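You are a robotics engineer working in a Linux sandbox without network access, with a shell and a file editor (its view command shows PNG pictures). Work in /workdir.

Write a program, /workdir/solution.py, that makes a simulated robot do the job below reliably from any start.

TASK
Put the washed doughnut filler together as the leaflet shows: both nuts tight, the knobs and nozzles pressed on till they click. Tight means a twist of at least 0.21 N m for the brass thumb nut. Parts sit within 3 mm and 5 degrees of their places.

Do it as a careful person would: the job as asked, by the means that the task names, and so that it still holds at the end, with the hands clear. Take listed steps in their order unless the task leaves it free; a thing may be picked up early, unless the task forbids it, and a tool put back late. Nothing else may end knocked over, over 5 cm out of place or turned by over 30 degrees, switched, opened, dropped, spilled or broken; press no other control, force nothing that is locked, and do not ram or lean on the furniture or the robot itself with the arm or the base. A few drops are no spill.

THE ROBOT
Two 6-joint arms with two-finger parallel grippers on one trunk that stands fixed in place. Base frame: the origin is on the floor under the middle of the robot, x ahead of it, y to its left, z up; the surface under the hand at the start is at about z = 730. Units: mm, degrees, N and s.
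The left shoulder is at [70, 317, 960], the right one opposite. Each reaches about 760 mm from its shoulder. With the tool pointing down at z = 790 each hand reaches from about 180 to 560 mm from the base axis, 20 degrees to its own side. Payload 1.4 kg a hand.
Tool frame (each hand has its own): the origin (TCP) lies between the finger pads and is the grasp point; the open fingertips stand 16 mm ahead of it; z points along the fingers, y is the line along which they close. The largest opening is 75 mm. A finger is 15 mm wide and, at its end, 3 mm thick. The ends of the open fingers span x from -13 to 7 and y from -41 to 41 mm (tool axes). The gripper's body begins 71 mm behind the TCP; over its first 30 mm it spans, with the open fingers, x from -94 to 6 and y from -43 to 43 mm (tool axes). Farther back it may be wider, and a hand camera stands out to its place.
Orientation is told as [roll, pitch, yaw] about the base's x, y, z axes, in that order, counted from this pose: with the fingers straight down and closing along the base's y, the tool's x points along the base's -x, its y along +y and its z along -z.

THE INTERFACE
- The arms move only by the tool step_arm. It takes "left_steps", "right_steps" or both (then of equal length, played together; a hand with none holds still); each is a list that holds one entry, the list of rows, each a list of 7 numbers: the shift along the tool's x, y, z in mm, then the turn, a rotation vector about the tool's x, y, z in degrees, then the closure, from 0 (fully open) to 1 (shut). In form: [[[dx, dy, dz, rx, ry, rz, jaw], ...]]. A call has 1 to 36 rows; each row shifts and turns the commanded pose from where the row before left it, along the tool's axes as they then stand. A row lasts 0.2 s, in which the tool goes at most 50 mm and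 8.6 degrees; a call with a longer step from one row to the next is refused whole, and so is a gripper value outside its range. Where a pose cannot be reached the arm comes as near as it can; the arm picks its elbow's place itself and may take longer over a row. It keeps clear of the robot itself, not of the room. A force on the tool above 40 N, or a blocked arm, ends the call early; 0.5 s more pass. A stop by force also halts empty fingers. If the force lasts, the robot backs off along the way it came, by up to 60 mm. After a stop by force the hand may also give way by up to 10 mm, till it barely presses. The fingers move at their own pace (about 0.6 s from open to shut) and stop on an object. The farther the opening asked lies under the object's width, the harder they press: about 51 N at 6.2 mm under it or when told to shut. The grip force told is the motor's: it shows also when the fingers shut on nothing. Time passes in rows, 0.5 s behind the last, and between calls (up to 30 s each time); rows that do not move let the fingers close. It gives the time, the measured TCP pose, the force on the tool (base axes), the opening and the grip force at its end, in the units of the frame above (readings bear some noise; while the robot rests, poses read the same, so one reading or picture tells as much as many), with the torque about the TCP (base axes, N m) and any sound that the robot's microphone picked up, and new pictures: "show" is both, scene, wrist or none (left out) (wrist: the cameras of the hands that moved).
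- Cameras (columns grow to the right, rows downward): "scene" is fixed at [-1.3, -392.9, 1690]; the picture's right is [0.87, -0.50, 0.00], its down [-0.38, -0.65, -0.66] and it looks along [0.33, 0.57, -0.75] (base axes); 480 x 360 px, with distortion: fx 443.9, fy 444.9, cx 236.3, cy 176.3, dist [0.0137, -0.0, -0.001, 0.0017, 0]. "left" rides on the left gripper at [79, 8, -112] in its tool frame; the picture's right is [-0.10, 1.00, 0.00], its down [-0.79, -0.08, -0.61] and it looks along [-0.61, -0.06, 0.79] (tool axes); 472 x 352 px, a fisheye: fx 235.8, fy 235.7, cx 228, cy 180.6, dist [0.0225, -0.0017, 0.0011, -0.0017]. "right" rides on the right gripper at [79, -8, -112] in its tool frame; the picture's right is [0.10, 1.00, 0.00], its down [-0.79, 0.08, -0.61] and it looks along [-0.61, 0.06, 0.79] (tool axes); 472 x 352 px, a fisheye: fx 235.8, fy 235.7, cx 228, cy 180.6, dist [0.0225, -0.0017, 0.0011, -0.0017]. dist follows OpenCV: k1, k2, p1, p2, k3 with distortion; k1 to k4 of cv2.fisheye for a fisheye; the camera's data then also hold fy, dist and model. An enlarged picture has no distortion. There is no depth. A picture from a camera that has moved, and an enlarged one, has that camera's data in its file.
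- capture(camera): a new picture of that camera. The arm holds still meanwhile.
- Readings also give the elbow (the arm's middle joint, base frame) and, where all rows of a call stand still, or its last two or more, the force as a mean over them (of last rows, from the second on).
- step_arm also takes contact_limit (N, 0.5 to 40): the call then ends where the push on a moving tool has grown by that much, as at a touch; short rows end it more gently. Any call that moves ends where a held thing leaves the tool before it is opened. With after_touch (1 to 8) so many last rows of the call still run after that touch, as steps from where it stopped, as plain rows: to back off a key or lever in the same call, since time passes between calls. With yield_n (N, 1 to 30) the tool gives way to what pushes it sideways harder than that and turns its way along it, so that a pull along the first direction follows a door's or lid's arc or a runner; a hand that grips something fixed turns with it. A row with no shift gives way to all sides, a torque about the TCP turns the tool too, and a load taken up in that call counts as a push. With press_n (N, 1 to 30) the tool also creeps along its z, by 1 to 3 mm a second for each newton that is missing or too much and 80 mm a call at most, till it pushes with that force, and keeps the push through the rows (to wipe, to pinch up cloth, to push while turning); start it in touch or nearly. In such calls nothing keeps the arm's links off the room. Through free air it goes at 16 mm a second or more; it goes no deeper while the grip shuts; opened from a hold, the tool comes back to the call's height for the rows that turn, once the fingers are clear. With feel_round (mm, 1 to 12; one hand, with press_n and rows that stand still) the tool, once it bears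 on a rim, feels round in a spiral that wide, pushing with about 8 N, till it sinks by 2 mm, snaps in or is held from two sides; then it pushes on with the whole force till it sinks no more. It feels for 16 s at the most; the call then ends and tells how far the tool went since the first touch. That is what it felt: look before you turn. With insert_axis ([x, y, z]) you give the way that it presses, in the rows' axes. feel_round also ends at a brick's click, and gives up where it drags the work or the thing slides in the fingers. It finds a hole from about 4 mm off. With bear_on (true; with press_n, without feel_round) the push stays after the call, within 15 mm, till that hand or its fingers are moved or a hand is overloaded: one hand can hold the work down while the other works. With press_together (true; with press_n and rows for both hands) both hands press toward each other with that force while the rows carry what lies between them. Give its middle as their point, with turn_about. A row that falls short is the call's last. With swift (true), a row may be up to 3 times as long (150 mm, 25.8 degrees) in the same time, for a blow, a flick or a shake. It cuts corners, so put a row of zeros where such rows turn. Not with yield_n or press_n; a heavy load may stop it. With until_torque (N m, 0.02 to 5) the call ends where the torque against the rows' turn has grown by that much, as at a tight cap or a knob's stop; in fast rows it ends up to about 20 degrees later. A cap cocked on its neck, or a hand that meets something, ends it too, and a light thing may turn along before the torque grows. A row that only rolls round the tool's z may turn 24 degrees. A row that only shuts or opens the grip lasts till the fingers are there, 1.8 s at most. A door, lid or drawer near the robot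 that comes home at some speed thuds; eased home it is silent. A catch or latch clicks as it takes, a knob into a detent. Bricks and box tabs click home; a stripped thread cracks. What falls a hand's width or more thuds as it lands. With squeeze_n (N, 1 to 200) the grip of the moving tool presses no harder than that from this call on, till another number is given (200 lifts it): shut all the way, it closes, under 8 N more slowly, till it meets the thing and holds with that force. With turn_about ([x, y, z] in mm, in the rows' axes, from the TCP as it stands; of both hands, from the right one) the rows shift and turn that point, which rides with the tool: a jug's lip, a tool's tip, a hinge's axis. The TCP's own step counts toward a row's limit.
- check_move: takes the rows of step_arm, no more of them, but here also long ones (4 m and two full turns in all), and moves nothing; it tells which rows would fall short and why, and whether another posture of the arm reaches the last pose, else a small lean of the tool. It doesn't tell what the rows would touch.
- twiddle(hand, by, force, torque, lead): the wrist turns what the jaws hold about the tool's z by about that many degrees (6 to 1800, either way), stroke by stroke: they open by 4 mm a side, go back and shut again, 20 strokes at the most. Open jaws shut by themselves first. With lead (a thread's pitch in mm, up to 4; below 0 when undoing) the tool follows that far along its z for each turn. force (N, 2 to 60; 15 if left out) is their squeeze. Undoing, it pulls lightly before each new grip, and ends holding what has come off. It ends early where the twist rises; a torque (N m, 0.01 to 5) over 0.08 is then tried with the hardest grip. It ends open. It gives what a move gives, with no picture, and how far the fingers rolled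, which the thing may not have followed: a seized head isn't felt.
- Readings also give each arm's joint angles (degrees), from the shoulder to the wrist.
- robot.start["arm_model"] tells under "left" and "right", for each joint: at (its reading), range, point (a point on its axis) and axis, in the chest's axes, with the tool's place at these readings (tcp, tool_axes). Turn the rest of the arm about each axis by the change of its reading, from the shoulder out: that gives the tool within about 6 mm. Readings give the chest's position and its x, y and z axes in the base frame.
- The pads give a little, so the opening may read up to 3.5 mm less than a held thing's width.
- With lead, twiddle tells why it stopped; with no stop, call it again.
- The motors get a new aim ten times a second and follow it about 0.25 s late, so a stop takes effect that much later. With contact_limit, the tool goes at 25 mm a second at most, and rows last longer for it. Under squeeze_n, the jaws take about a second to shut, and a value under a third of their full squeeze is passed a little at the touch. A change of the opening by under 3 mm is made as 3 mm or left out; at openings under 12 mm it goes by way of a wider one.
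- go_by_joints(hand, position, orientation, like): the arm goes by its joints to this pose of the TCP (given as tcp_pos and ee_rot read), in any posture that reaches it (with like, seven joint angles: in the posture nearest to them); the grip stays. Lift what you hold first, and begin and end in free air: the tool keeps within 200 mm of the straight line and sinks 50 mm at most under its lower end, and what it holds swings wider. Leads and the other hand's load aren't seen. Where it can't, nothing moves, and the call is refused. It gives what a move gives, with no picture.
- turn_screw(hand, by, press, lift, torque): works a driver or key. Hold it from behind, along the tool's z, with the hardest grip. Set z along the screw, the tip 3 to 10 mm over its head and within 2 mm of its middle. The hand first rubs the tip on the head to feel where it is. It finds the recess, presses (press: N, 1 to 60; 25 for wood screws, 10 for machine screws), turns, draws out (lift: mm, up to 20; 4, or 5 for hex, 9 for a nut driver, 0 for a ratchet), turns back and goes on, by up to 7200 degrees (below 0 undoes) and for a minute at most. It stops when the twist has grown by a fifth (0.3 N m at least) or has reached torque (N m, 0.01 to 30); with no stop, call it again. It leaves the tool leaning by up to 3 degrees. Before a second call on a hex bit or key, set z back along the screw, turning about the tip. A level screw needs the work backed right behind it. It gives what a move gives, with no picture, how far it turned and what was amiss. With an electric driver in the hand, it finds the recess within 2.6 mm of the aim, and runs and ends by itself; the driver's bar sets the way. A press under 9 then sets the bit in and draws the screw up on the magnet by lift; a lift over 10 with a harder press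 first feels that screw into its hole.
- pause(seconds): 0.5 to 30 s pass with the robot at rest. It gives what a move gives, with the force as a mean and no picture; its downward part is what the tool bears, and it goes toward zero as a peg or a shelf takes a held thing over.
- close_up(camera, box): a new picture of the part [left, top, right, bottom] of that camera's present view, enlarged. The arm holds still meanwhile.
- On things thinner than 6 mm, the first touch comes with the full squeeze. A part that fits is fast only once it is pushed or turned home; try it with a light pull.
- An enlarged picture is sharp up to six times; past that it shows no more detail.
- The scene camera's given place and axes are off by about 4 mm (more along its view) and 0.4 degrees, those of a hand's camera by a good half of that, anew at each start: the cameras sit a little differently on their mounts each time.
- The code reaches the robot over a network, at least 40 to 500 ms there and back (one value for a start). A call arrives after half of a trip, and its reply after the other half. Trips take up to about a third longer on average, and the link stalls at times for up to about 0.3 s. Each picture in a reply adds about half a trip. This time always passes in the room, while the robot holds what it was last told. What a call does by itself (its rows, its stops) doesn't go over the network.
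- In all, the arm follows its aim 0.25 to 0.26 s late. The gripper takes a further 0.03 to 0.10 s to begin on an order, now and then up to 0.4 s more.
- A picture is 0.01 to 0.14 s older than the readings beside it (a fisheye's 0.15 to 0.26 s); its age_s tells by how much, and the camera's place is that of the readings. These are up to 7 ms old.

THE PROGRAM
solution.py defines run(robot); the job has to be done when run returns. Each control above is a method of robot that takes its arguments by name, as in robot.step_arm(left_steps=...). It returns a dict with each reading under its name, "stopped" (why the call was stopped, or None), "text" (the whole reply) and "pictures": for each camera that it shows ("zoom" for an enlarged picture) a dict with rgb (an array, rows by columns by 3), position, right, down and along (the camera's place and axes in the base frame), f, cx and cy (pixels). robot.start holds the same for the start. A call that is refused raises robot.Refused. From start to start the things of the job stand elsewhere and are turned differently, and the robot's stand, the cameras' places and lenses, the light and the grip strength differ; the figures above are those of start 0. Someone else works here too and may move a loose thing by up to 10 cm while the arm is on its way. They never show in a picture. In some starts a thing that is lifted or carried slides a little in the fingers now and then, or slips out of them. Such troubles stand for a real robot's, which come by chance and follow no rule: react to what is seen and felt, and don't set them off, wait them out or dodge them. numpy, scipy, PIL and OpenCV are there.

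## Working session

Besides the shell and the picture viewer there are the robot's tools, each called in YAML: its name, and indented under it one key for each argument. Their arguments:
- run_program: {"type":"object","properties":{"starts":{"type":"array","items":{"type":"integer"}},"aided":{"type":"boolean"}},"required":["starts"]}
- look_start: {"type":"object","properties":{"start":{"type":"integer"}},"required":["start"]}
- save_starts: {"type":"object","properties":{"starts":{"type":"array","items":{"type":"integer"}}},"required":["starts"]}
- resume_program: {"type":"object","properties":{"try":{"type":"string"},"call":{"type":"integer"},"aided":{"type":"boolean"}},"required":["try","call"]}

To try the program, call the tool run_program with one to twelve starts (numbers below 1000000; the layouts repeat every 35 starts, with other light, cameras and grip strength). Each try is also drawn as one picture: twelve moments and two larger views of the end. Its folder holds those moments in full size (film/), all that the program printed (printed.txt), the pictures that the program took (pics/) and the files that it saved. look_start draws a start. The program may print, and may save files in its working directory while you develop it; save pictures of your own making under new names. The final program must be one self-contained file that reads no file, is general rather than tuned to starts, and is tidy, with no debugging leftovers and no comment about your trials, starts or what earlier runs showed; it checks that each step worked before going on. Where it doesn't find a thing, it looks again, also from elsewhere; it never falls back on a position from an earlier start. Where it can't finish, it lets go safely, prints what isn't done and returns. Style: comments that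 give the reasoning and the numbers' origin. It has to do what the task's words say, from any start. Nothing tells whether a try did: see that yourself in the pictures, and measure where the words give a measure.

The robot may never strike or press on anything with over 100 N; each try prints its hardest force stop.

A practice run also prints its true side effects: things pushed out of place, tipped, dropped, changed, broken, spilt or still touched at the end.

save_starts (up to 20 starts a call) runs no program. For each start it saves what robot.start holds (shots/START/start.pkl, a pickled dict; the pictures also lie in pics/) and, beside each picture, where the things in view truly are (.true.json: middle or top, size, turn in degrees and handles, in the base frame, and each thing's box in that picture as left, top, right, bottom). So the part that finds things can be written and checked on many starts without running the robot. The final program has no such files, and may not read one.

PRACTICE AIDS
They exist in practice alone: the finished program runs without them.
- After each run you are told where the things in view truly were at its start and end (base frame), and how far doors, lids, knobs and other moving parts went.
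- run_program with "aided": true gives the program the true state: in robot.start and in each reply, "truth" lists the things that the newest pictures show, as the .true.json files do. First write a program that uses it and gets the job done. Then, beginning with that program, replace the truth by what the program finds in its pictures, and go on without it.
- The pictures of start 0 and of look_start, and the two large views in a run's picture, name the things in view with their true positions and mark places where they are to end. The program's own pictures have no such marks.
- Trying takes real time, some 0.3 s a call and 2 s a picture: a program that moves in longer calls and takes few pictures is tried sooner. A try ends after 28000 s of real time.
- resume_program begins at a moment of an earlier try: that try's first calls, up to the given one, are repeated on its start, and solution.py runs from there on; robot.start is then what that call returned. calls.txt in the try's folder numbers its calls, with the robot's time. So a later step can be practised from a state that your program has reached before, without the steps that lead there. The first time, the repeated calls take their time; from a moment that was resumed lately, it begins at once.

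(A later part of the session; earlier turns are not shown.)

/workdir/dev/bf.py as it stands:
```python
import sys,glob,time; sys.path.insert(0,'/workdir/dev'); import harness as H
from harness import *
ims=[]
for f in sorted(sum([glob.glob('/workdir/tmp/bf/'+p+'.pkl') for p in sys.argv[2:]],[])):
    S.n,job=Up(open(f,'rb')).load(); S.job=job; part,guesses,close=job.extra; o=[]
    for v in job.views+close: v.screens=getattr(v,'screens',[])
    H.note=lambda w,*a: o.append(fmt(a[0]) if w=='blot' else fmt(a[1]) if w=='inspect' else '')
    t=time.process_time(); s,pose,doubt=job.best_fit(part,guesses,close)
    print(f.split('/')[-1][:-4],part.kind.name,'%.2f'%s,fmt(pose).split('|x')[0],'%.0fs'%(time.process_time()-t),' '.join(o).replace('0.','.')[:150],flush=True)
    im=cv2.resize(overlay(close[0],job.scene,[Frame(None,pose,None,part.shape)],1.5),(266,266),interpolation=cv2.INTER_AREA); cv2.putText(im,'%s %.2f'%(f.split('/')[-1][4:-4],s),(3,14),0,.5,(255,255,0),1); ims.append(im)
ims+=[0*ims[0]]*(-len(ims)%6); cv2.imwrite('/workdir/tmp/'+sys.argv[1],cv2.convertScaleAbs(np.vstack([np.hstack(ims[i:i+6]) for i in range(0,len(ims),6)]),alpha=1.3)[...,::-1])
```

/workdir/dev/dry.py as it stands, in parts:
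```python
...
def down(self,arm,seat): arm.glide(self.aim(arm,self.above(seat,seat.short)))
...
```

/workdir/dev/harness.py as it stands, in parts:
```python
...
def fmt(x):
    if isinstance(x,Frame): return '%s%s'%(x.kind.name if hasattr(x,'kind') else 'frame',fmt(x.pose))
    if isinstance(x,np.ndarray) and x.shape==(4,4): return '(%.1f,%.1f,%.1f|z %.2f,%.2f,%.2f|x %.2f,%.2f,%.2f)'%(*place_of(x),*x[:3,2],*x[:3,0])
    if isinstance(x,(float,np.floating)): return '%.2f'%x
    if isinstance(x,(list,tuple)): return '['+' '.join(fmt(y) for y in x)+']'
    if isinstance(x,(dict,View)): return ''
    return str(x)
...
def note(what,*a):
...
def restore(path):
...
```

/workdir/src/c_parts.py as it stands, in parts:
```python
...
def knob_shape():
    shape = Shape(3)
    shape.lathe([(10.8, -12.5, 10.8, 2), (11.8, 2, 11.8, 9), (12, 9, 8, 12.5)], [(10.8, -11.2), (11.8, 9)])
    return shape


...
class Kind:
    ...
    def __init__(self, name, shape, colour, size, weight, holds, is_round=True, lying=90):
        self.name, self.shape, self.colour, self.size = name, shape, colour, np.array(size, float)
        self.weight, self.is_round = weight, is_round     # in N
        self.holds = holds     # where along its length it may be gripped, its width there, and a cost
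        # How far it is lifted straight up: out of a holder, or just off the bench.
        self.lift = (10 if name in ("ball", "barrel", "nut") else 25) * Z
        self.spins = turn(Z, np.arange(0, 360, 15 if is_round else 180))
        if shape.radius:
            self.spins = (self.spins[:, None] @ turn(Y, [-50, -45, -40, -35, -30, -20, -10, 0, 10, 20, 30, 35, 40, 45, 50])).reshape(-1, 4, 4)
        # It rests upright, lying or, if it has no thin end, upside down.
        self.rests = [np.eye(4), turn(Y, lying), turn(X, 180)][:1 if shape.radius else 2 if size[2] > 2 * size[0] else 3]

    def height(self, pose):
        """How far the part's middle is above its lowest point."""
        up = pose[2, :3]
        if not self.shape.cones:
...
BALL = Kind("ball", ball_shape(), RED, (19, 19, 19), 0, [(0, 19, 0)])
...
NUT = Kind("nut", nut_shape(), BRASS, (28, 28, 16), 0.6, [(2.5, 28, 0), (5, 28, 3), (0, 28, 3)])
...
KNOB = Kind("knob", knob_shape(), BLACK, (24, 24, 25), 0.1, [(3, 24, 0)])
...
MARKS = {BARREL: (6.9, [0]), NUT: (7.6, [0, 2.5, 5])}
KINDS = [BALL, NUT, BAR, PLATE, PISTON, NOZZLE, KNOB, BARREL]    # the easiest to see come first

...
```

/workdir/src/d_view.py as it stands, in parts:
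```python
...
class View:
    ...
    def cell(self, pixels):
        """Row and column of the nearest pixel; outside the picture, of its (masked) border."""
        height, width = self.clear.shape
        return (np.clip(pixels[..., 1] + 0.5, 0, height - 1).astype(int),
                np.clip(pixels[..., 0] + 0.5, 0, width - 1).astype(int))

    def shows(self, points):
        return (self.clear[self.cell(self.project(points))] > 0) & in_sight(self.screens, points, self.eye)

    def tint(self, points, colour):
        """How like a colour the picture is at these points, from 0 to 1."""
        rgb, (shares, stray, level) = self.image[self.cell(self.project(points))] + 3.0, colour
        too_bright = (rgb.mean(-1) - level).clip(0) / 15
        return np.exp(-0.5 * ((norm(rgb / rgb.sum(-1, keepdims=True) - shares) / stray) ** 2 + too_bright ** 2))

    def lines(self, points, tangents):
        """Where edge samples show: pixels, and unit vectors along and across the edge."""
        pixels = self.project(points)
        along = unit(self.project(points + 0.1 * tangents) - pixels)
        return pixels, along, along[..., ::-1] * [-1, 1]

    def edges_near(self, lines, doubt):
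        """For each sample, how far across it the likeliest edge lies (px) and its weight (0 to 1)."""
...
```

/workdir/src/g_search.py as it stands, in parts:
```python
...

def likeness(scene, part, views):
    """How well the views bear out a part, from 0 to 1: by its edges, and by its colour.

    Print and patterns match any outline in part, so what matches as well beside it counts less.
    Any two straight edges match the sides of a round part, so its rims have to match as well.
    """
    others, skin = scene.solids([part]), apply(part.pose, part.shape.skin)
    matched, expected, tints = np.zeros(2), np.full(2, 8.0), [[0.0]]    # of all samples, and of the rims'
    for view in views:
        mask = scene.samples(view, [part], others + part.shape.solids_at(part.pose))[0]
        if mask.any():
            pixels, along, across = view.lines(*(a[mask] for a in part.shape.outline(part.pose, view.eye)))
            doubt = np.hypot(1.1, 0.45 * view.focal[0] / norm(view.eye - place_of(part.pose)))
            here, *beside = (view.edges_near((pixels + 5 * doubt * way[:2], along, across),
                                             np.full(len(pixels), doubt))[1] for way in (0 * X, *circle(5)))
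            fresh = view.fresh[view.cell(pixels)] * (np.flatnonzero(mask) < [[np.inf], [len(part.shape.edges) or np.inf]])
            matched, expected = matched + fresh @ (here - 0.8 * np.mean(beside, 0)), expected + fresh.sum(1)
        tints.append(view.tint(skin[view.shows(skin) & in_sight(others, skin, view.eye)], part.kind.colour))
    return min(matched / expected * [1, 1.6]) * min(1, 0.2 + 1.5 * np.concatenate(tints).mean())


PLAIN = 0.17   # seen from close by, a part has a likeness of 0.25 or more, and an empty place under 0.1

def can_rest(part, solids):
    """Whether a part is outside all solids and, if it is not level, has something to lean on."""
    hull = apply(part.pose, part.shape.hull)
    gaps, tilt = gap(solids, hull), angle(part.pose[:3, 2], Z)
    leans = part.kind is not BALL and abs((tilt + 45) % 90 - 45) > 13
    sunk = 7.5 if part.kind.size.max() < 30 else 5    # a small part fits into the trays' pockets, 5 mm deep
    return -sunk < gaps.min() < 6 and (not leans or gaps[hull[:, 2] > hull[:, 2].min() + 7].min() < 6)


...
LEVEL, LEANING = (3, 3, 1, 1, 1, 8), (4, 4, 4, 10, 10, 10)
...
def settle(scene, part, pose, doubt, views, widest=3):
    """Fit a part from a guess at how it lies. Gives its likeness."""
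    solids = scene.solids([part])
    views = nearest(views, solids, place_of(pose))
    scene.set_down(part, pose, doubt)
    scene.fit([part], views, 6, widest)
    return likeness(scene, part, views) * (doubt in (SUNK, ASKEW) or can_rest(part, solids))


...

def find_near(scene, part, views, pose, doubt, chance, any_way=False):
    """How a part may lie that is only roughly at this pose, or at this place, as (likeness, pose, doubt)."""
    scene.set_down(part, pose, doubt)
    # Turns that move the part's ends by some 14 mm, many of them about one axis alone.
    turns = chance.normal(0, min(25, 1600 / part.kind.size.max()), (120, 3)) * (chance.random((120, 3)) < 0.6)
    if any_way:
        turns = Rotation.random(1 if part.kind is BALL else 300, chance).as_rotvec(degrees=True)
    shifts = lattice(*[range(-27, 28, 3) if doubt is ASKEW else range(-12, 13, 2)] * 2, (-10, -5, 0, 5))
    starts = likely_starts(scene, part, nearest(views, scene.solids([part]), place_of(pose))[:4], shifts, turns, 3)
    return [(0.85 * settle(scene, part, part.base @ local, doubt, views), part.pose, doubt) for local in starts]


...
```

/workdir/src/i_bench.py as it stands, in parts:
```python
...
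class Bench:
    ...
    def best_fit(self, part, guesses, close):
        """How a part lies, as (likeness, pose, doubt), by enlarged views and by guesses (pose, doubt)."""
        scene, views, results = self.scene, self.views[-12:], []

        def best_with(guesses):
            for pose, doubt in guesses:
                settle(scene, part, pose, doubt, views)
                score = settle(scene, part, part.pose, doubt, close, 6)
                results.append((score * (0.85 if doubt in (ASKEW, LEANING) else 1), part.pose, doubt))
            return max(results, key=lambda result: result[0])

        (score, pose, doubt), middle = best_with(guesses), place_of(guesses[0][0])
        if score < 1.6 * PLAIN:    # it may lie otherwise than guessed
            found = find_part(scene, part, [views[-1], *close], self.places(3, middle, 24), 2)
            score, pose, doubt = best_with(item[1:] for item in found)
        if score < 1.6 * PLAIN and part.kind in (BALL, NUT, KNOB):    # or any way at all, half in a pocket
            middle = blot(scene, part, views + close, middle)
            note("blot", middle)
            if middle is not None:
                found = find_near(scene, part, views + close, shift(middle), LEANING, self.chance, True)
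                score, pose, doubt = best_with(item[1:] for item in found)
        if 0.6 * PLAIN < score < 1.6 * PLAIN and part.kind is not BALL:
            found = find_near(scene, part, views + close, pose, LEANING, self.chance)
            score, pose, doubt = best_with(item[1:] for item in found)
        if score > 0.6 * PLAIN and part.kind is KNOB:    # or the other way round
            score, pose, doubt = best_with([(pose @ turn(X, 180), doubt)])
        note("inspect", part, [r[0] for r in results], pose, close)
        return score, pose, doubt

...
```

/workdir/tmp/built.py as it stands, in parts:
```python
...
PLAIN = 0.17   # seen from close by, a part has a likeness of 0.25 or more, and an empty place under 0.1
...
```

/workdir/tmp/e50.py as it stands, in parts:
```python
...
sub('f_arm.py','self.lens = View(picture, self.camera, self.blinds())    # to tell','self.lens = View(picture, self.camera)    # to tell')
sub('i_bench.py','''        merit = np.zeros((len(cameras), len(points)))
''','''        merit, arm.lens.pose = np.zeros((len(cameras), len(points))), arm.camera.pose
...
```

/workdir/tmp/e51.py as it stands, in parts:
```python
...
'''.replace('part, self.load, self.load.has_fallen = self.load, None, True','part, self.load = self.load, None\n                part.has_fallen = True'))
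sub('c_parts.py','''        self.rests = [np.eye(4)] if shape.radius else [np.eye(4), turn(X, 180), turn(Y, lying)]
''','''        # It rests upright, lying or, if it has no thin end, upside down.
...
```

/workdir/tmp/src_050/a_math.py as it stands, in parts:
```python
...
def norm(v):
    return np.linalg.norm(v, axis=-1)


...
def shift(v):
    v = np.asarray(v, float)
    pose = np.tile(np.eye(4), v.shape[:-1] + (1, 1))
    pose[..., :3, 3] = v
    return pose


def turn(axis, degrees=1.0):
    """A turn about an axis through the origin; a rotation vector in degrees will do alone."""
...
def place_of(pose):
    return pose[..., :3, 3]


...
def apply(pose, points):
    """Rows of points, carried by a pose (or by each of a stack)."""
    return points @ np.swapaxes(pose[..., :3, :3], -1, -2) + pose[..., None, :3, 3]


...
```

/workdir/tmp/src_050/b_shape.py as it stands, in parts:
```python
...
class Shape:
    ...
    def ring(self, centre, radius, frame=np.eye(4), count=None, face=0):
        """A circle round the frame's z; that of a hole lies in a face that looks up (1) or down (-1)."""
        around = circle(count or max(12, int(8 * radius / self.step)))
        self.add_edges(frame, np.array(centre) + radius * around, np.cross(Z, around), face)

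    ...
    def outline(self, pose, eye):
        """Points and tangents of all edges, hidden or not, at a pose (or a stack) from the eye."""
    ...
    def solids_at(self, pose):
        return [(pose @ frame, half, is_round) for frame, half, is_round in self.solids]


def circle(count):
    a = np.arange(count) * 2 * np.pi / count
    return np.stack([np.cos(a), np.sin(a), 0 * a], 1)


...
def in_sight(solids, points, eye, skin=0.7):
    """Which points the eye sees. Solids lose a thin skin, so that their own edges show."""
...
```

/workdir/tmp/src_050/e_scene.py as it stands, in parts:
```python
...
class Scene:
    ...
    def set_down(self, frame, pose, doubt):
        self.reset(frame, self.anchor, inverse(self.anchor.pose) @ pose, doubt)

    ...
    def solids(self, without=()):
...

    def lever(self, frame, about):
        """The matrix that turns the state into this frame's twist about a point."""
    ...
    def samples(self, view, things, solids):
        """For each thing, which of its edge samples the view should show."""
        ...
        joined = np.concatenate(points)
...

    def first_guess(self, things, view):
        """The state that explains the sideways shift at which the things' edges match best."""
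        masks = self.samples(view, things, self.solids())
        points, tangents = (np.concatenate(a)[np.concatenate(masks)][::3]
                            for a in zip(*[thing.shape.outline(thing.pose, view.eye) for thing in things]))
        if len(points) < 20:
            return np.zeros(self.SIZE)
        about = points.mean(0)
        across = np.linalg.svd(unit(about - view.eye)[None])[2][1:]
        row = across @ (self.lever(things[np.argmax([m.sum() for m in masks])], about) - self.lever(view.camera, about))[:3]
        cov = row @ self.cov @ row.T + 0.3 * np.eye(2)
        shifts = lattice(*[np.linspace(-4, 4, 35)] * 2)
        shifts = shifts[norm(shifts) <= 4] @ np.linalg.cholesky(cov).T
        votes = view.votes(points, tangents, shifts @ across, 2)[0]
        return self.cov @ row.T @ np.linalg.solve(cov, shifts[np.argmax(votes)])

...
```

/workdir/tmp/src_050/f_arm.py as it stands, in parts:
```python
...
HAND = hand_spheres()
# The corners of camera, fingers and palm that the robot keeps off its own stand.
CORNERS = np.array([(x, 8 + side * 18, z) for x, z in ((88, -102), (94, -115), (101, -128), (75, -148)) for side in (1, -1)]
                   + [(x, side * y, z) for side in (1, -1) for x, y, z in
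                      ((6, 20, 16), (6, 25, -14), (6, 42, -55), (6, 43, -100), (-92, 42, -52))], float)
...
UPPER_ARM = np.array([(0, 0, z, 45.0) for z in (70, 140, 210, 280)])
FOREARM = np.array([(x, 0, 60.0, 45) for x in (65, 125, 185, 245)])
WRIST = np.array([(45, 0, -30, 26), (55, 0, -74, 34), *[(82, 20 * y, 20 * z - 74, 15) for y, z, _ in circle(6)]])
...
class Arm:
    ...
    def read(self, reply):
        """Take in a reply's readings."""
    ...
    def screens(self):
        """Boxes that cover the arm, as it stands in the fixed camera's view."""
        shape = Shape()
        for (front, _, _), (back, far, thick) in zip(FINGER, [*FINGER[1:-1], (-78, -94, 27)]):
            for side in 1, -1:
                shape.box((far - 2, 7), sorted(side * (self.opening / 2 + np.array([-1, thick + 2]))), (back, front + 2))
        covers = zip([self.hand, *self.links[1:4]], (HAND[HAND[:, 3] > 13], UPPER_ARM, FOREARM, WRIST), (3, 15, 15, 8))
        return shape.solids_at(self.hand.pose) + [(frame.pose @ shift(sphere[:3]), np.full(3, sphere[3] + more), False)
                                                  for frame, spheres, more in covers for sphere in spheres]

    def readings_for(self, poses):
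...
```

View /workdir/tmp/s.png

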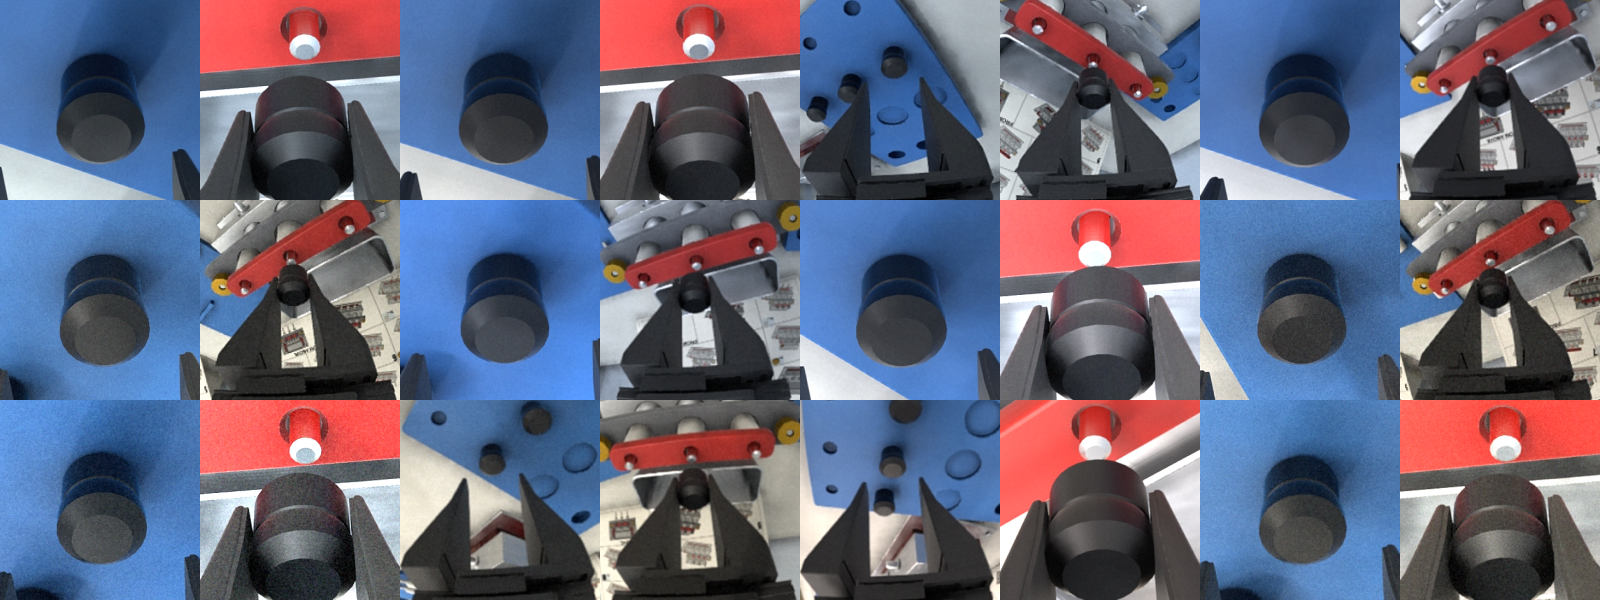

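```bash
cd /workdir; python - <<'E'
import sys; sys.path.insert(0,'dev'); from ed import sub
s=open('src/g_search.py').read()
a=s.index('def likeness('); b=s.index('PLAIN = 0.17')
s=s[:a]+'''def likeness(scene, part, views, all_round=False):
    """How well the views bear out a part, from 0 to 1: by its edges, and by its colour.

    Print and patterns match any outline in part, so what matches as well beside it counts less.
    Any two straight edges match the sides of a round part, so its rims have to match as well.
    They also match rims that are seen edge on, so a free-lying small part has to match `all_round`.
    """
    others, skin, tints = scene.solids([part]), apply(part.pose, part.shape.skin), [[0.0]]
    matched, expected = np.zeros(3), np.array([8.0, 8, 3])    # of all samples, the rims', and the worst direction's
    for view in views:
        mask = scene.samples(view, [part], others + part.shape.solids_at(part.pose))[0]
        if mask.any():
            pixels, along, across = view.lines(*(a[mask] for a in part.shape.outline(part.pose, view.eye)))
            doubt = np.hypot(1.1, 0.45 * view.focal[0] / norm(view.eye - place_of(part.pose)))
            here, *beside = (view.edges_near((pixels + 5 * doubt * way[:2], along, across),
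                                             np.full(len(pixels), doubt))[1] for way in (0 * X, *circle(5)))
            is_rim = np.flatnonzero(mask) < (len(part.shape.edges) or np.inf)
            weights = view.fresh[view.cell(pixels)] * np.array([is_rim | True, is_rim, *(circle(12)[:6, :2] @ across.T) ** 4])
            hits, counts = weights @ (here - 0.8 * np.mean(beside, 0)), weights.sum(1)
            rows = [0, 1, 2 + np.argmin(hits[2:] / (counts[2:] + 3))]
            matched, expected = matched + hits[rows], expected + counts[rows]
        tints.append(view.tint(skin[view.shows(skin) & in_sight(others, skin, view.eye)], part.kind.colour))
    shares = matched / expected * [1, 1.6, 2]
    return shares[:2 + all_round].min() * min(1, 0.2 + 1.5 * np.concatenate(tints).mean())


'''+s[b:]
s=s.replace("return likeness(scene, part, views) * (doubt in","return likeness(scene, part, views, part.kind in SMALL) * (doubt in")
s=s.replace("7.5 if part.kind.size.max() < 30 else 5","7.5 if part.kind in SMALL else 5")
s=s.replace('''def find_near(scene, part, views, pose, doubt, chance, any_way=False):
    """How a part may lie that is only roughly at this pose, or at this place, as (likeness, pose, doubt)."""''','''def find_any_way(scene, part, views, middle, chance):
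    """How a small part may lie whose middle is known to some 2 mm, as (likeness, pose, doubt)."""
    found = []
    for _ in range(5 if part.kind is BALL else 160):
        pose = shift(chance.normal(middle, 1.5)) @ turn(Z, chance.uniform(0, 360)) @ turn(Y, chance.uniform(0, 180))
        found.append((0.85 * settle(scene, part, pose, LEANING, views, 12), part.pose, LEANING))
    return sorted(found, key=lambda item: -item[0])[:5]


def find_near(scene, part, views, pose, doubt, chance):
    """How a part may lie that is only roughly at this pose, as (likeness, pose, doubt)."""''')
s=s.replace('''    if any_way:
        turns = Rotation.random(1 if part.kind is BALL else 300, chance).as_rotvec(degrees=True)
''','')
open('src/g_search.py','w').write(s)
sub('i_bench.py','found = find_near(scene, part, views + close, shift(middle), LEANING, self.chance, True)','found = find_any_way(scene, part, close, middle, self.chance)')
sub('i_bench.py','part.kind in (BALL, NUT, KNOB):','part.kind in SMALL:')
sub('c_parts.py','KINDS = [BALL','SMALL = BALL, NUT, KNOB\nKINDS = [BALL')
sub('c_parts.py','''[(10.8, -11.2), (11.8, 9)])
''','''[(10.8, -11.2), (11.8, 9)])
    shape.ring(-12.5 * Z, 4.2, face=-1)
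''')
E
python dev/bf.py s2.png '049*' '050_2[0123][167]*' > tmp/o1.txt 2>&1 & python dev/bf.py s.png '050_34_0[78]*' | cut -c1-200; wait; cut -c1-32 tmp/o1.txt | sed 's/ (.*//' | tr '\n' ';'
```

```text
050_34_0739 knob 0.24 (435.5,525.4,757.8|z 0.36,-0.93,0.09 13s [433.62 526.65 761.79] [-.00 -.05 -.05 -.04 .01 .01 .00 .00 .01 .01 .00 .00 .15 .17 .19 .18 .17 .15 .22 .24 .24]
050_34_0743 knob -0.00 (477.0,519.9,762.1|z 0.00,-0.00,-1.00 0s None [-.00 -.00]
050_34_0747 knob 0.00 (497.2,594.7,762.5|z 0.00,-0.00,-1.00 0s None [-.00 .00]
050_34_0774 knob 0.06 (446.5,245.0,875.1|z -0.78,-0.31,0.54 6s [444.41 243.73 877.09] [-.06 -.05 -.01 .00 .05 .05 .00 .00 -.00 -.05 .00 .00 .04 .01 .01 .06 .02]
050_34_0778 knob 0.05 (460.1,201.1,874.3|z -0.29,0.95,0.14 10s [46.05 20.94 876.85] [-.01 .01 -.10 .01 .04 -.01 .05 .04 .02]
050_34_0781 knob 0.09 (417.8,397.8,745.8|z 0.01,0.87,-0.49 6s [429.94 409.2  749.67] [.08 .09 .08 -.01 -.00 .03 .00 .01 .03 -.01 .02]
050_34_0792 knob 0.04 (464.0,388.5,751.2|z -0.04,-0.58,-0.81 5s [467.04 389.11 75.27] [-.00 .00 -.00 -.02 .04 .03 .02 .02 -.00]
050_34_0796 knob 0.02 (416.7,196.1,928.9|z -0.04,-0.43,0.90 10s [427.64 182.58 93.74] [.00 .02 .01 -.00 -.00 -.00 .00 -.00]
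050_34_0800 knob 0.02 (395.9,283.7,747.8|z 0.06,1.00,0.00 11s [421.51 30.51 817.21] [-.01 .02 -.01 -.04 .02 -.01 -.01 -.00 -.03 -.04 -.04 -.02 -.00]
050_34_0803 knob 0.10 (450.0,278.7,871.0|z -0.07,-1.00,0.03 6s [453.72 277.64 873.12] [-.00 -.00 .10 .05 .09 .10 .05]
050_34_0825 knob 0.01 (422.9,148.5,745.7|z 0.35,0.29,-0.89 1s None [-.01 .01 -.01 .00 -.00 -.00]
050_34_0837 knob 0.00 (528.0,192.7,878.0|z -0.00,0.00,-1.00 10s [523.81 21.18 868.77] [-.00 -.00 -.02 -.02 -.03 .00 -.00 -.00 -.01 -.00 -.00 -.00 -.00]
050_34_0841 knob 0.04 (451.4,149.7,746.7|z -0.01,-0.84,-0.54 2s None [.01 -.01 .00 .01 -.01 .04 .00 .00 .00 .00]
050_34_0882 knob 0.06 (443.8,228.9,872.4|z 0.09,0.04,1.00 6s [444.09 232.65 871.15] [-.05 -.04 .00 -.00 .05 -.02 .00 .00 -.01 -.03 .00 .00 .06 .02 -.03 .00 .00]
050_34_0886 knob 0.01 (418.5,154.4,739.6|z -0.01,-0.89,-0.46 2s None [.00 -.00 -.00 .00 .01 .00 .01 .01]
050_34_0897 knob 0.09 (445.4,234.9,879.1|z -0.62,0.71,-0.32 7s [447.91 235.93 88.47] [-.08 -.03 .01 .00 .05 .04 .00 .00 .05 -.00 .00 .00 .06 .03 .09 .06 .06]
050_34_0899 knob 0.01 (448.3,266.2,881.9|z -0.52,-0.83,0.23 7s [445.67 27.61 88.14] [-.02 -.09 -.01 -.01 .00 .00 -.01 .01 .00 .00 .00 .00 .01 -.00 .01]
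Traceback;  File "/workdir/dev/bf.py", lin;    t=time.process_time(); s,pos;                                ;  File "/workdir/src/i_bench.py";   ;                                ;  File "/workdir/src/i_bench.py";    settle(scene, part, pose, do;    ~~~~~~^^^^^^^^^^^^^^^^^^^^^^;  File "/workdir/src/g_search.py;    scene.fit([part], views, 6, ;    ~~~~~~~~~^^^^^^^^^^^^^^^^^^^;  File "/workdir/src/e_scene.py";    row, miss, matched = self.me;                         ~~~~~~~;  File "/workdir/src/e_scene.py";    spread = np.sqrt(((jacobian ;                                ;ValueError: matmul: Input operan;
```

```bash
cd /workdir; sed -i "s/S.n,job=Up(open(f,'rb')).load(); S.job=job;/job=restore(f);/" dev/bf.py; python dev/bf.py s2.png '049*' > tmp/o1.txt 2>&1 & python dev/bf.py s.png '050_2[0123][167]*' '050_212*' '050_34_00*' > tmp/o2.txt 2>&1; wait; cat tmp/o1.txt tmp/o2.txt | sed 's/ (.*//; s/^0..._*//' | tr '\n' ';' | cut -c1-3000
```

```text
24_0944 nozzle 0.39;28_0536 nut 0.48;28_0600 nut 0.43;28_0619 nut 0.32;28_0649 nut 0.41;28_0668 nut 0.33;28_0687 nut 0.33;29_0824 nozzle 0.51;30_0038 ball 0.31;30_0042 ball 0.49;30_0045 ball 0.50;30_0048 nut 0.50;30_0054 nut 0.44;30_0061 barrel 0.46;30_0070 barrel 0.38;30_0076 barrel 0.25;30_0344 nut 0.47;30_0399 nut 0.38;30_0417 nut 0.39;30_0433 nut 0.46;30_0452 nut 0.31;30_0470 nut 0.47;31_0162 ball 0.44;31_0185 ball 0.50;31_0214 ball 0.00;31_0238 ball 0.00;32_0899 nozzle 0.49;35_0321 nut 0.30;35_0671 piston 0.42;77_0573 piston 0.39;77_0600 nut 0.00;77_0623 nut 0.48;206_0363 plate 0.49;212_0040 ball 0.22;212_0043 ball 0.38;212_0046 ball 0.40;212_0050 nut 0.38;212_0057 nut 0.32;212_0065 barrel 0.46;212_0072 barrel 0.42;212_0076 barrel 0.47;212_0082 barrel 0.05;212_0086 barrel 0.07;212_0090 barrel 0.00;212_0095 ball 0.43;212_0099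 barrel 0.34;212_0115 ball 0.37;212_0118 ball 0.45;217_0039 ball 0.37;217_0043 ball 0.22;217_0047 ball 0.37;217_0051 nut 0.51;217_0058 nut 0.53;217_0065 barrel 0.29;217_0073 barrel 0.28;226_0318 piston 0.39;231_0038 ball 0.48;231_0041 ball 0.35;231_0044 ball 0.45;231_0047 nut 0.54;231_0054 nut 0.26;231_0061 barrel 0.41;231_0068 barrel 0.42;231_0079 barrel 0.38;231_0186 barrel 0.45;231_0731 bar 0.62;34_0039 ball 0.30;34_0042 ball 0.32;34_0046 ball 0.36;34_0049 nut 0.46;34_0056 nut 0.50;34_0063 barrel 0.40;34_0070 barrel 0.49;34_0079 barrel 0.23;
```

```bash
cd /workdir; cat > tmp/t3.py <<'E'
import sys,glob,time; sys.path.insert(0,'/workdir/dev'); import harness as H
from harness import *
H.note=lambda *a:None
for p in sys.argv[1:]:
    job=restore(glob.glob('tmp/bf/*'+p+'.pkl')[0]); part,guesses,close=job.extra
    s,pose,doubt=job.best_fit(part,guesses,close); job.scene.set_down(part,pose,doubt)
    per=[likeness(job.scene,part,[v],part.kind in SMALL) for v in close]
    alone=[settle(job.scene,part,pose,doubt,[v],12) for v in close]
    print(p,part.kind.name,fmt(s),fmt(per),fmt(alone),flush=True)
E
python tmp/t3.py 212_0040 217_0043 231_0054 34_0079 30_0076 217_0073 34_0739 > tmp/o1.txt & python tmp/t3.py 212_0082 212_0086 34_0781 34_0803 34_0897 34_0882; wait; cat tmp/o1.txt
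```

```text
212_0082 barrel 0.05 [0.05] [0.00]
212_0086 barrel 0.07 [0.06 0.07] [0.05 0.07]
34_0781 knob 0.09 [0.10] [0.10]
34_0803 knob 0.10 [0.12] [0.09]
34_0897 knob 0.09 [0.11] [0.11]
34_0882 knob 0.06 [0.07] [0.01]
212_0040 ball 0.22 [0.43 -0.03] [0.44 0.05]
217_0043 ball 0.22 [0.30 0.16] [0.27 0.18]
231_0054 nut 0.26 [0.43 -0.09] [0.47 0.44]
34_0079 barrel 0.23 [0.23] [0.28]
30_0076 barrel 0.25 [0.25] [0.40]
217_0073 barrel 0.28 [0.26 0.27] [0.39 0.40]
34_0739 knob 0.24 [0.12 0.45] [0.35 0.46]
```

```bash
cd /workdir; python - <<'E'
import sys; sys.path.insert(0,'dev'); from ed import sub
sub('i_bench.py','''        note("inspect", part, [r[0] for r in results], pose, close)
''','''        if 0.6 * PLAIN < score < PLAIN:    # the two cameras may disagree by some mm; the nearer one decides
            score = max(score, 0.75 * settle(scene, part, pose, doubt, close[:1], 12))
        note("inspect", part, [r[0] for r in results] + [score], pose, close)
''')
E
cat src/a_math.py; python dev/build.py tmp/built.py; awk 'length>120 {print FILENAME":"FNR": "length}' src/*.py | tr '\n' ' '; cat dev/dry.py | head -60
```

```text
import contextlib
import copy
import functools
import itertools

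import cv2
import numpy as np
from scipy.spatial.transform import Rotation

# ---------------------------------------------------------------------------------------------
# Poses are 4 x 4 matrices, in mm; every helper also takes stacks of them.
# ---------------------------------------------------------------------------------------------
X, Y, Z = np.eye(3)


def norm(v):
    return np.linalg.norm(v, axis=-1)


def unit(v):
    v = np.asarray(v, float)
    return v / (norm(v)[..., None] + 1e-12)


def shift(v):
    v = np.asarray(v, float)
    pose = np.tile(np.eye(4), v.shape[:-1] + (1, 1))
    pose[..., :3, 3] = v
    return pose


def turn(axis, degrees=1.0):
    """A turn about an axis through the origin; a rotation vector in degrees will do alone."""
    vector = np.asarray(axis, float) * np.asarray(degrees, float)[..., None]
    pose = shift(0 * vector)
    matrices = Rotation.from_rotvec(vector.reshape(-1, 3), degrees=True).as_matrix()
    pose[..., :3, :3] = matrices.reshape(vector.shape + (3,))
    return pose


def turn_of(pose):
    """The rotation vector of a pose, in degrees."""
    vectors = Rotation.from_matrix(pose[..., :3, :3].reshape(-1, 3, 3)).as_rotvec(degrees=True)
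    return vectors.reshape(pose.shape[:-2] + (3,))


def place_of(pose):
    return pose[..., :3, 3]


def inverse(pose):
    return np.linalg.inv(pose)


def apply(pose, points):
    """Rows of points, carried by a pose (or by each of a stack)."""
    return points @ np.swapaxes(pose[..., :3, :3], -1, -2) + pose[..., None, :3, 3]


def nudge(pose, twist, about):
    """The pose after a shift twist[:3] and a turn twist[3:] about a point, in base axes."""
    return shift(about + twist[..., :3]) @ turn(twist[..., 3:]) @ shift(-about) @ pose


def twist_between(start, end, about):
    """The twist that nudges `start` into `end`."""
    step = end @ inverse(start)
    return np.concatenate([apply(step, about[None])[..., 0, :] - about, turn_of(step)], -1)


def between(start, end, shares):
    """Poses on the straight way from one pose to another."""
    shares = np.asarray(shares, float)[..., None]
    about = place_of(start)
    return nudge(start, shares * twist_between(start, end, about), about)


def angle(a, b):
    return np.degrees(np.arccos(np.clip((unit(a) * unit(b)).sum(-1), -1, 1)))


def swing(a, b):
    """The least turn that takes direction a to direction b."""
    axis = np.cross(a, b)
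    return turn(unit(axis + 1e-9 * np.cross(a, [0.6, 0.8, 0.1])), angle(a, b))


def lattice(*ranges):
    return np.array(list(itertools.product(*ranges)), float)


unused in likely_starts {'row'}
2369 lines; over 120: 23
src/c_parts.py:155: 142 src/c_parts.py:157: 121 src/e_scene.py:103: 124 src/f_arm.py:58: 124 src/f_arm.py:174: 121 src/f_arm.py:372: 124 src/f_arm.py:377: 128 src/g_search.py:7: 121 src/g_search.py:69: 124 src/g_search.py:130: 126 src/g_search.py:159: 128 src/g_search.py:206: 121 src/h_grasp.py:31: 122 src/i_bench.py:124: 126 src/i_bench.py:190: 125 src/i_bench.py:261: 122 src/j_hands.py:110: 124 src/j_hands.py:171: 121 src/k_job.py:84: 122 src/k_job.py:95: 134 src/k_job.py:188: 124 src/k_job.py:244: 123 src/k_job.py:331: 124 src/k_job.py:337: 121 """Dry run of the geometry (plans and travels) from a checkpoint. dry.py RUNGLOB [ck] [-v]"""
import sys; sys.path.insert(0,'/workdir/dev')
import harness as H
from harness import *
V='-v' in sys.argv; OUT=[]; GEN=[]
def teleport(arm,j):
    arm.joints=arm.aims=np.array(j)
    for link,m in zip(arm.links,LINKS@turn(AXES,arm.joints)): link.motion=m
def follow(self,corners,pace,**o): teleport(self,corners[-1])
def grip(self,opening,squeeze=200): self.jaw=1-opening/75; self.opening=opening
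Arm.follow=follow; Arm.grip=grip; Arm.steer=lambda *a,**k:None; Arm.settle=lambda s,t,*a:s.glide(t)
def pick(self,arm,part,grasp,tool,doubt):
    arm.grip(grasp.opening); arm.travel(tool@shift(-BACK_OFF*Z)); arm.glide(tool); arm.grip(grasp.width)
    arm.load,part.grasp=part,grasp; self.scene.reset(part,arm.hand,inverse(grasp.pose),IN_HAND)
def down(self,arm,seat): arm.glide(self.aim(arm,self.above(seat,seat.short)))
def again(self,parts,holes=()):
    for p in parts:
        if p.parent and p not in self.scene.things: self.scene.things.append(p)
Job.pick=pick; Job.look_close=lambda *a:1; Job.confirm=Job.look=Job.enter=Job.click=lambda *a,**k:None; Job.slide=down; Job.push=lambda s,a,seat,*x:down(s,a,seat); Job.find_again=again
def nt(what,*a):
    if what=='plan': OUT.append('%.0f%s%s'%(a[2],'r' if a[0]=='right' else '','>' if a[1] else ''))
    if what=='room': OUT.append('[room %s]'%' '.join('%d%s'%(n,p.kind.name) for n,p in a[0]))
    if what=='push': OUT.append('[%s %s %d]'%(a[0][:3],'%.0f'%a[1],a[2]))
    if what=='travel': GEN.append(a)
    if V and what!='inhand': print('   ',what,*[fmt(x) for x in a])
H.note=nt
def dry(job):
    sc=job.scene; last=None; arm=job.left
    for seat in job.seats:
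        if seat.part: continue
        OUT.append(' '+(seat.kind.name[:3]+':' if seat.kind is not last else '')); last=seat.kind
        job.left.margin=job.right.margin=CLEAR
        try:
            if not job.loose(seat.kind): raise Mishap('none')
            part=job.transfer(job.loose(seat.kind),seat,0)
            if seat.kind is NOZZLE:
                inward=-job.mouth(seat)[:3,2]; costs,tools=efforts(arm,part.pose@NOZZLE.spins,PRODS,-12*inward,sc.solids([part]))
                if not np.isfinite(costs.min()): raise Mishap('prod')
                arm.grip(0); arm.travel(shift(-12*inward)@tools[costs.argmin()]@shift(-25*Z))
        except Mishap as m:
            OUT.append('!!'+str(m)[:30]); part=job.left.load or (job.loose(seat.kind) or [None])[0]
            if part: OUT.append(str(np.round(place_of(inverse(job.body.pose)@part.pose))))
            job.left.load=job.right.load=None; teleport(job.left,joints_of(tool_at(job.left,25,260,1000,0),job.left.shoulder))
        if part: sc.set_down(part,job.above(seat,-7.8*(seat.kind is NUT)),SUNK); seat.part=part
    g=np.array(GEN); txt=''.join(OUT)+' | gen %.1f max %d len %.0f'%(g[:,0].mean(),g[:,0].max(),g[:,1].mean()); OUT.clear(); GEN.clear(); return txt
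if __name__=='__main__':
    a=[x for x in sys.argv[1:] if x!='-v']
    for d in sorted(glob.glob('/workdir/runs/'+a[0])):
        p=d+'/ck_%s.pkl'%(a[1] if len(a)>1 else 'prepared')
        if os.path.exists(p):
            t=time.time(); job=restore(p); print(os.path.basename(d),'x%.0f'%job.body.pose[0,3],dry(job),'%.0fs'%(time.time()-t),flush=True)
```

```bash
cd /workdir; python - <<'E'
import sys; sys.path.insert(0,'dev'); from ed import sub
sub('c_parts.py','''        if shape.radius:
            self.spins = (self.spins[:, None] @ turn(Y, [-50, -45, -40, -35, -30, -20, -10, 0, 10, 20, 30, 35, 40, 45, 50])).reshape(-1, 4, 4)
        # It rests upright, lying or, if it has no thin end, upside down.
        self.rests = [np.eye(4), turn(Y, lying), turn(X, 180)][:1 if shape.radius else 2 if size[2] > 2 * size[0] else 3]
''','''        # It rests upright, lying or, if it has no thin end, upside down.
        self.rests = [np.eye(4), turn(Y, lying), turn(X, 180)][:2 if size[2] > 2 * size[0] else 3]
        if shape.radius:    # a ball looks the same at any tilt
            tilts = turn(Y, [*range(-50, -30, 5), *range(-30, 31, 10), *range(35, 51, 5)])
            self.spins, self.rests = (self.spins[:, None] @ tilts).reshape(-1, 4, 4), self.rests[:1]
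''')
sub('e_scene.py','''        row = across @ (self.lever(things[np.argmax([m.sum() for m in masks])], about) - self.lever(view.camera, about))[:3]
''','''        largest = things[np.argmax([mask.sum() for mask in masks])]
        row = across @ (self.lever(largest, about) - self.lever(view.camera, about))[:3]
''')
sub('f_arm.py','''CORNERS = np.array([(x, 8 + side * 18, z) for x, z in ((88, -102), (94, -115), (101, -128), (75, -148)) for side in (1, -1)]
''','''CORNERS = np.array([(x, y, z) for x, z in ((88, -102), (94, -115), (101, -128), (75, -148)) for y in (26, -10)]
''')
sub('f_arm.py','''        covers = zip([self.hand, *self.links[1:4]], (HAND[HAND[:, 3] > 13], UPPER_ARM, FOREARM, WRIST), (3, 15, 15, 8))
        return shape.solids_at(self.hand.pose) + [(frame.pose @ shift(sphere[:3]), np.full(3, sphere[3] + more), False)
                                                  for frame, spheres, more in covers for sphere in spheres]
''','''        covers = zip([self.hand, *self.links[1:4]], (HAND[HAND[:, 3] > 13], UPPER_ARM, FOREARM, WRIST), (3, 15, 15, 8))
        return shape.solids_at(self.hand.pose) + [(frame.pose @ shift(sphere[:3]), np.full(3, sphere[3] + more), False)
                                                  for frame, spheres, more in covers for sphere in spheres]
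''')
E
awk 'length>120 {print FILENAME":"FNR": "$0}' src/*.py
```

```text
src/f_arm.py:174:                 shape.box((far - 2, 7), sorted(side * (self.opening / 2 + np.array([-1, thick + 2]))), (back, front + 2))
src/f_arm.py:372:             costs, faults = np.sum(judge(ends, corners, near_end), 2) + judge(corners[:, 0], corners[:, 1], between_corners)
src/f_arm.py:377:                 return self.follow([*corners[best], ends[1]], (28 if self.load else 38) / (1 + (costs[best] > 2 * length + 30)))
src/g_search.py:7:     seen = np.flatnonzero(in_sight([*others, *(s for shape, pose in group for s in shape.solids_at(pose))], points, eye))
src/g_search.py:69:         ways += [(turn(Z, yaw) @ rest, False) for yaw in ([0] if upright else range(0, 360 if kind is NOZZLE else 180, 15))]
src/g_search.py:130:             weights = view.fresh[view.cell(pixels)] * np.array([is_rim | True, is_rim, *(circle(12)[:6, :2] @ across.T) ** 4])
src/g_search.py:159:                   key=lambda view: (norm(view.eye - point) + 300 * (not in_sight(solids, point, view.eye))) / view.focal[0])[:5]
src/g_search.py:206:     seen = np.array([view.shows(points) & in_sight(solids, points, view.eye) for view in views]).reshape(-1, len(points))
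src/h_grasp.py:31:         gap(kind.shape.solids, apply(g.pose, HAND[:, :3] + g.width / 2 * HAND[:, 4:] * Y), 50) > HAND[:, 3] - 0.6).all()])
src/i_bench.py:124:         need = 1.2 - self.sights(arm, np.reshape([view.pose for view in self.views], (-1, 4, 4)), points).clip(max=0.6).sum(0)
src/i_bench.py:190:         ring = max(view.edges_near(view.lines(apply(end, radius * circle(30) + off), tangents), np.full(30, slack))[1].mean()
src/i_bench.py:261:             near = [norm(place_of(pose) - place_of(found[0][1])) < 0.8 * parts[0].kind.size.min() for _, pose, _ in found]
src/j_hands.py:110:         return refit(self.scene, part, IN_HAND, views, lattice(steps, [0], steps), np.outer(range(-slide, slide + 1, 4), Y))
src/j_hands.py:171:             note("slide", force, self.offset(arm.load, seat), self.skew(arm.load, seat), arm.reply["left_contact_force"])
src/k_job.py:84:         for arm, staged, limit, enough in ((self.left, False, 3, 8), (self.left, True, 3, 14), (self.left, False, 99, 14),
src/k_job.py:95:                         then = 2 + place.cost + (extra + self.seat_efforts(self.left, part, place, grasps, wanted)[0] + seating).min()
src/k_job.py:188:                 if np.isfinite(pokes.get(i, [0])[0]).any() and (gap(raised, hull + track) > gap(raised, hull, 3) - 1).all():
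src/k_job.py:244:         astray = [part for part in self.parts if part not in self.scene.things and (part.parent or part.kind is seat.kind)]
src/k_job.py:331:                 aims = arm.readings_for(self.over_nut(seat, rolls, np.maximum(height - (rolls + 90) / 360 * PITCH, lowest)))
src/k_job.py:337:                 self.scene.set_down(nut, self.above(seat, max(height - PITCH / 2, lowest)), (0.3, 0.3, 0.1, 0.3, 0.3, 0))
```

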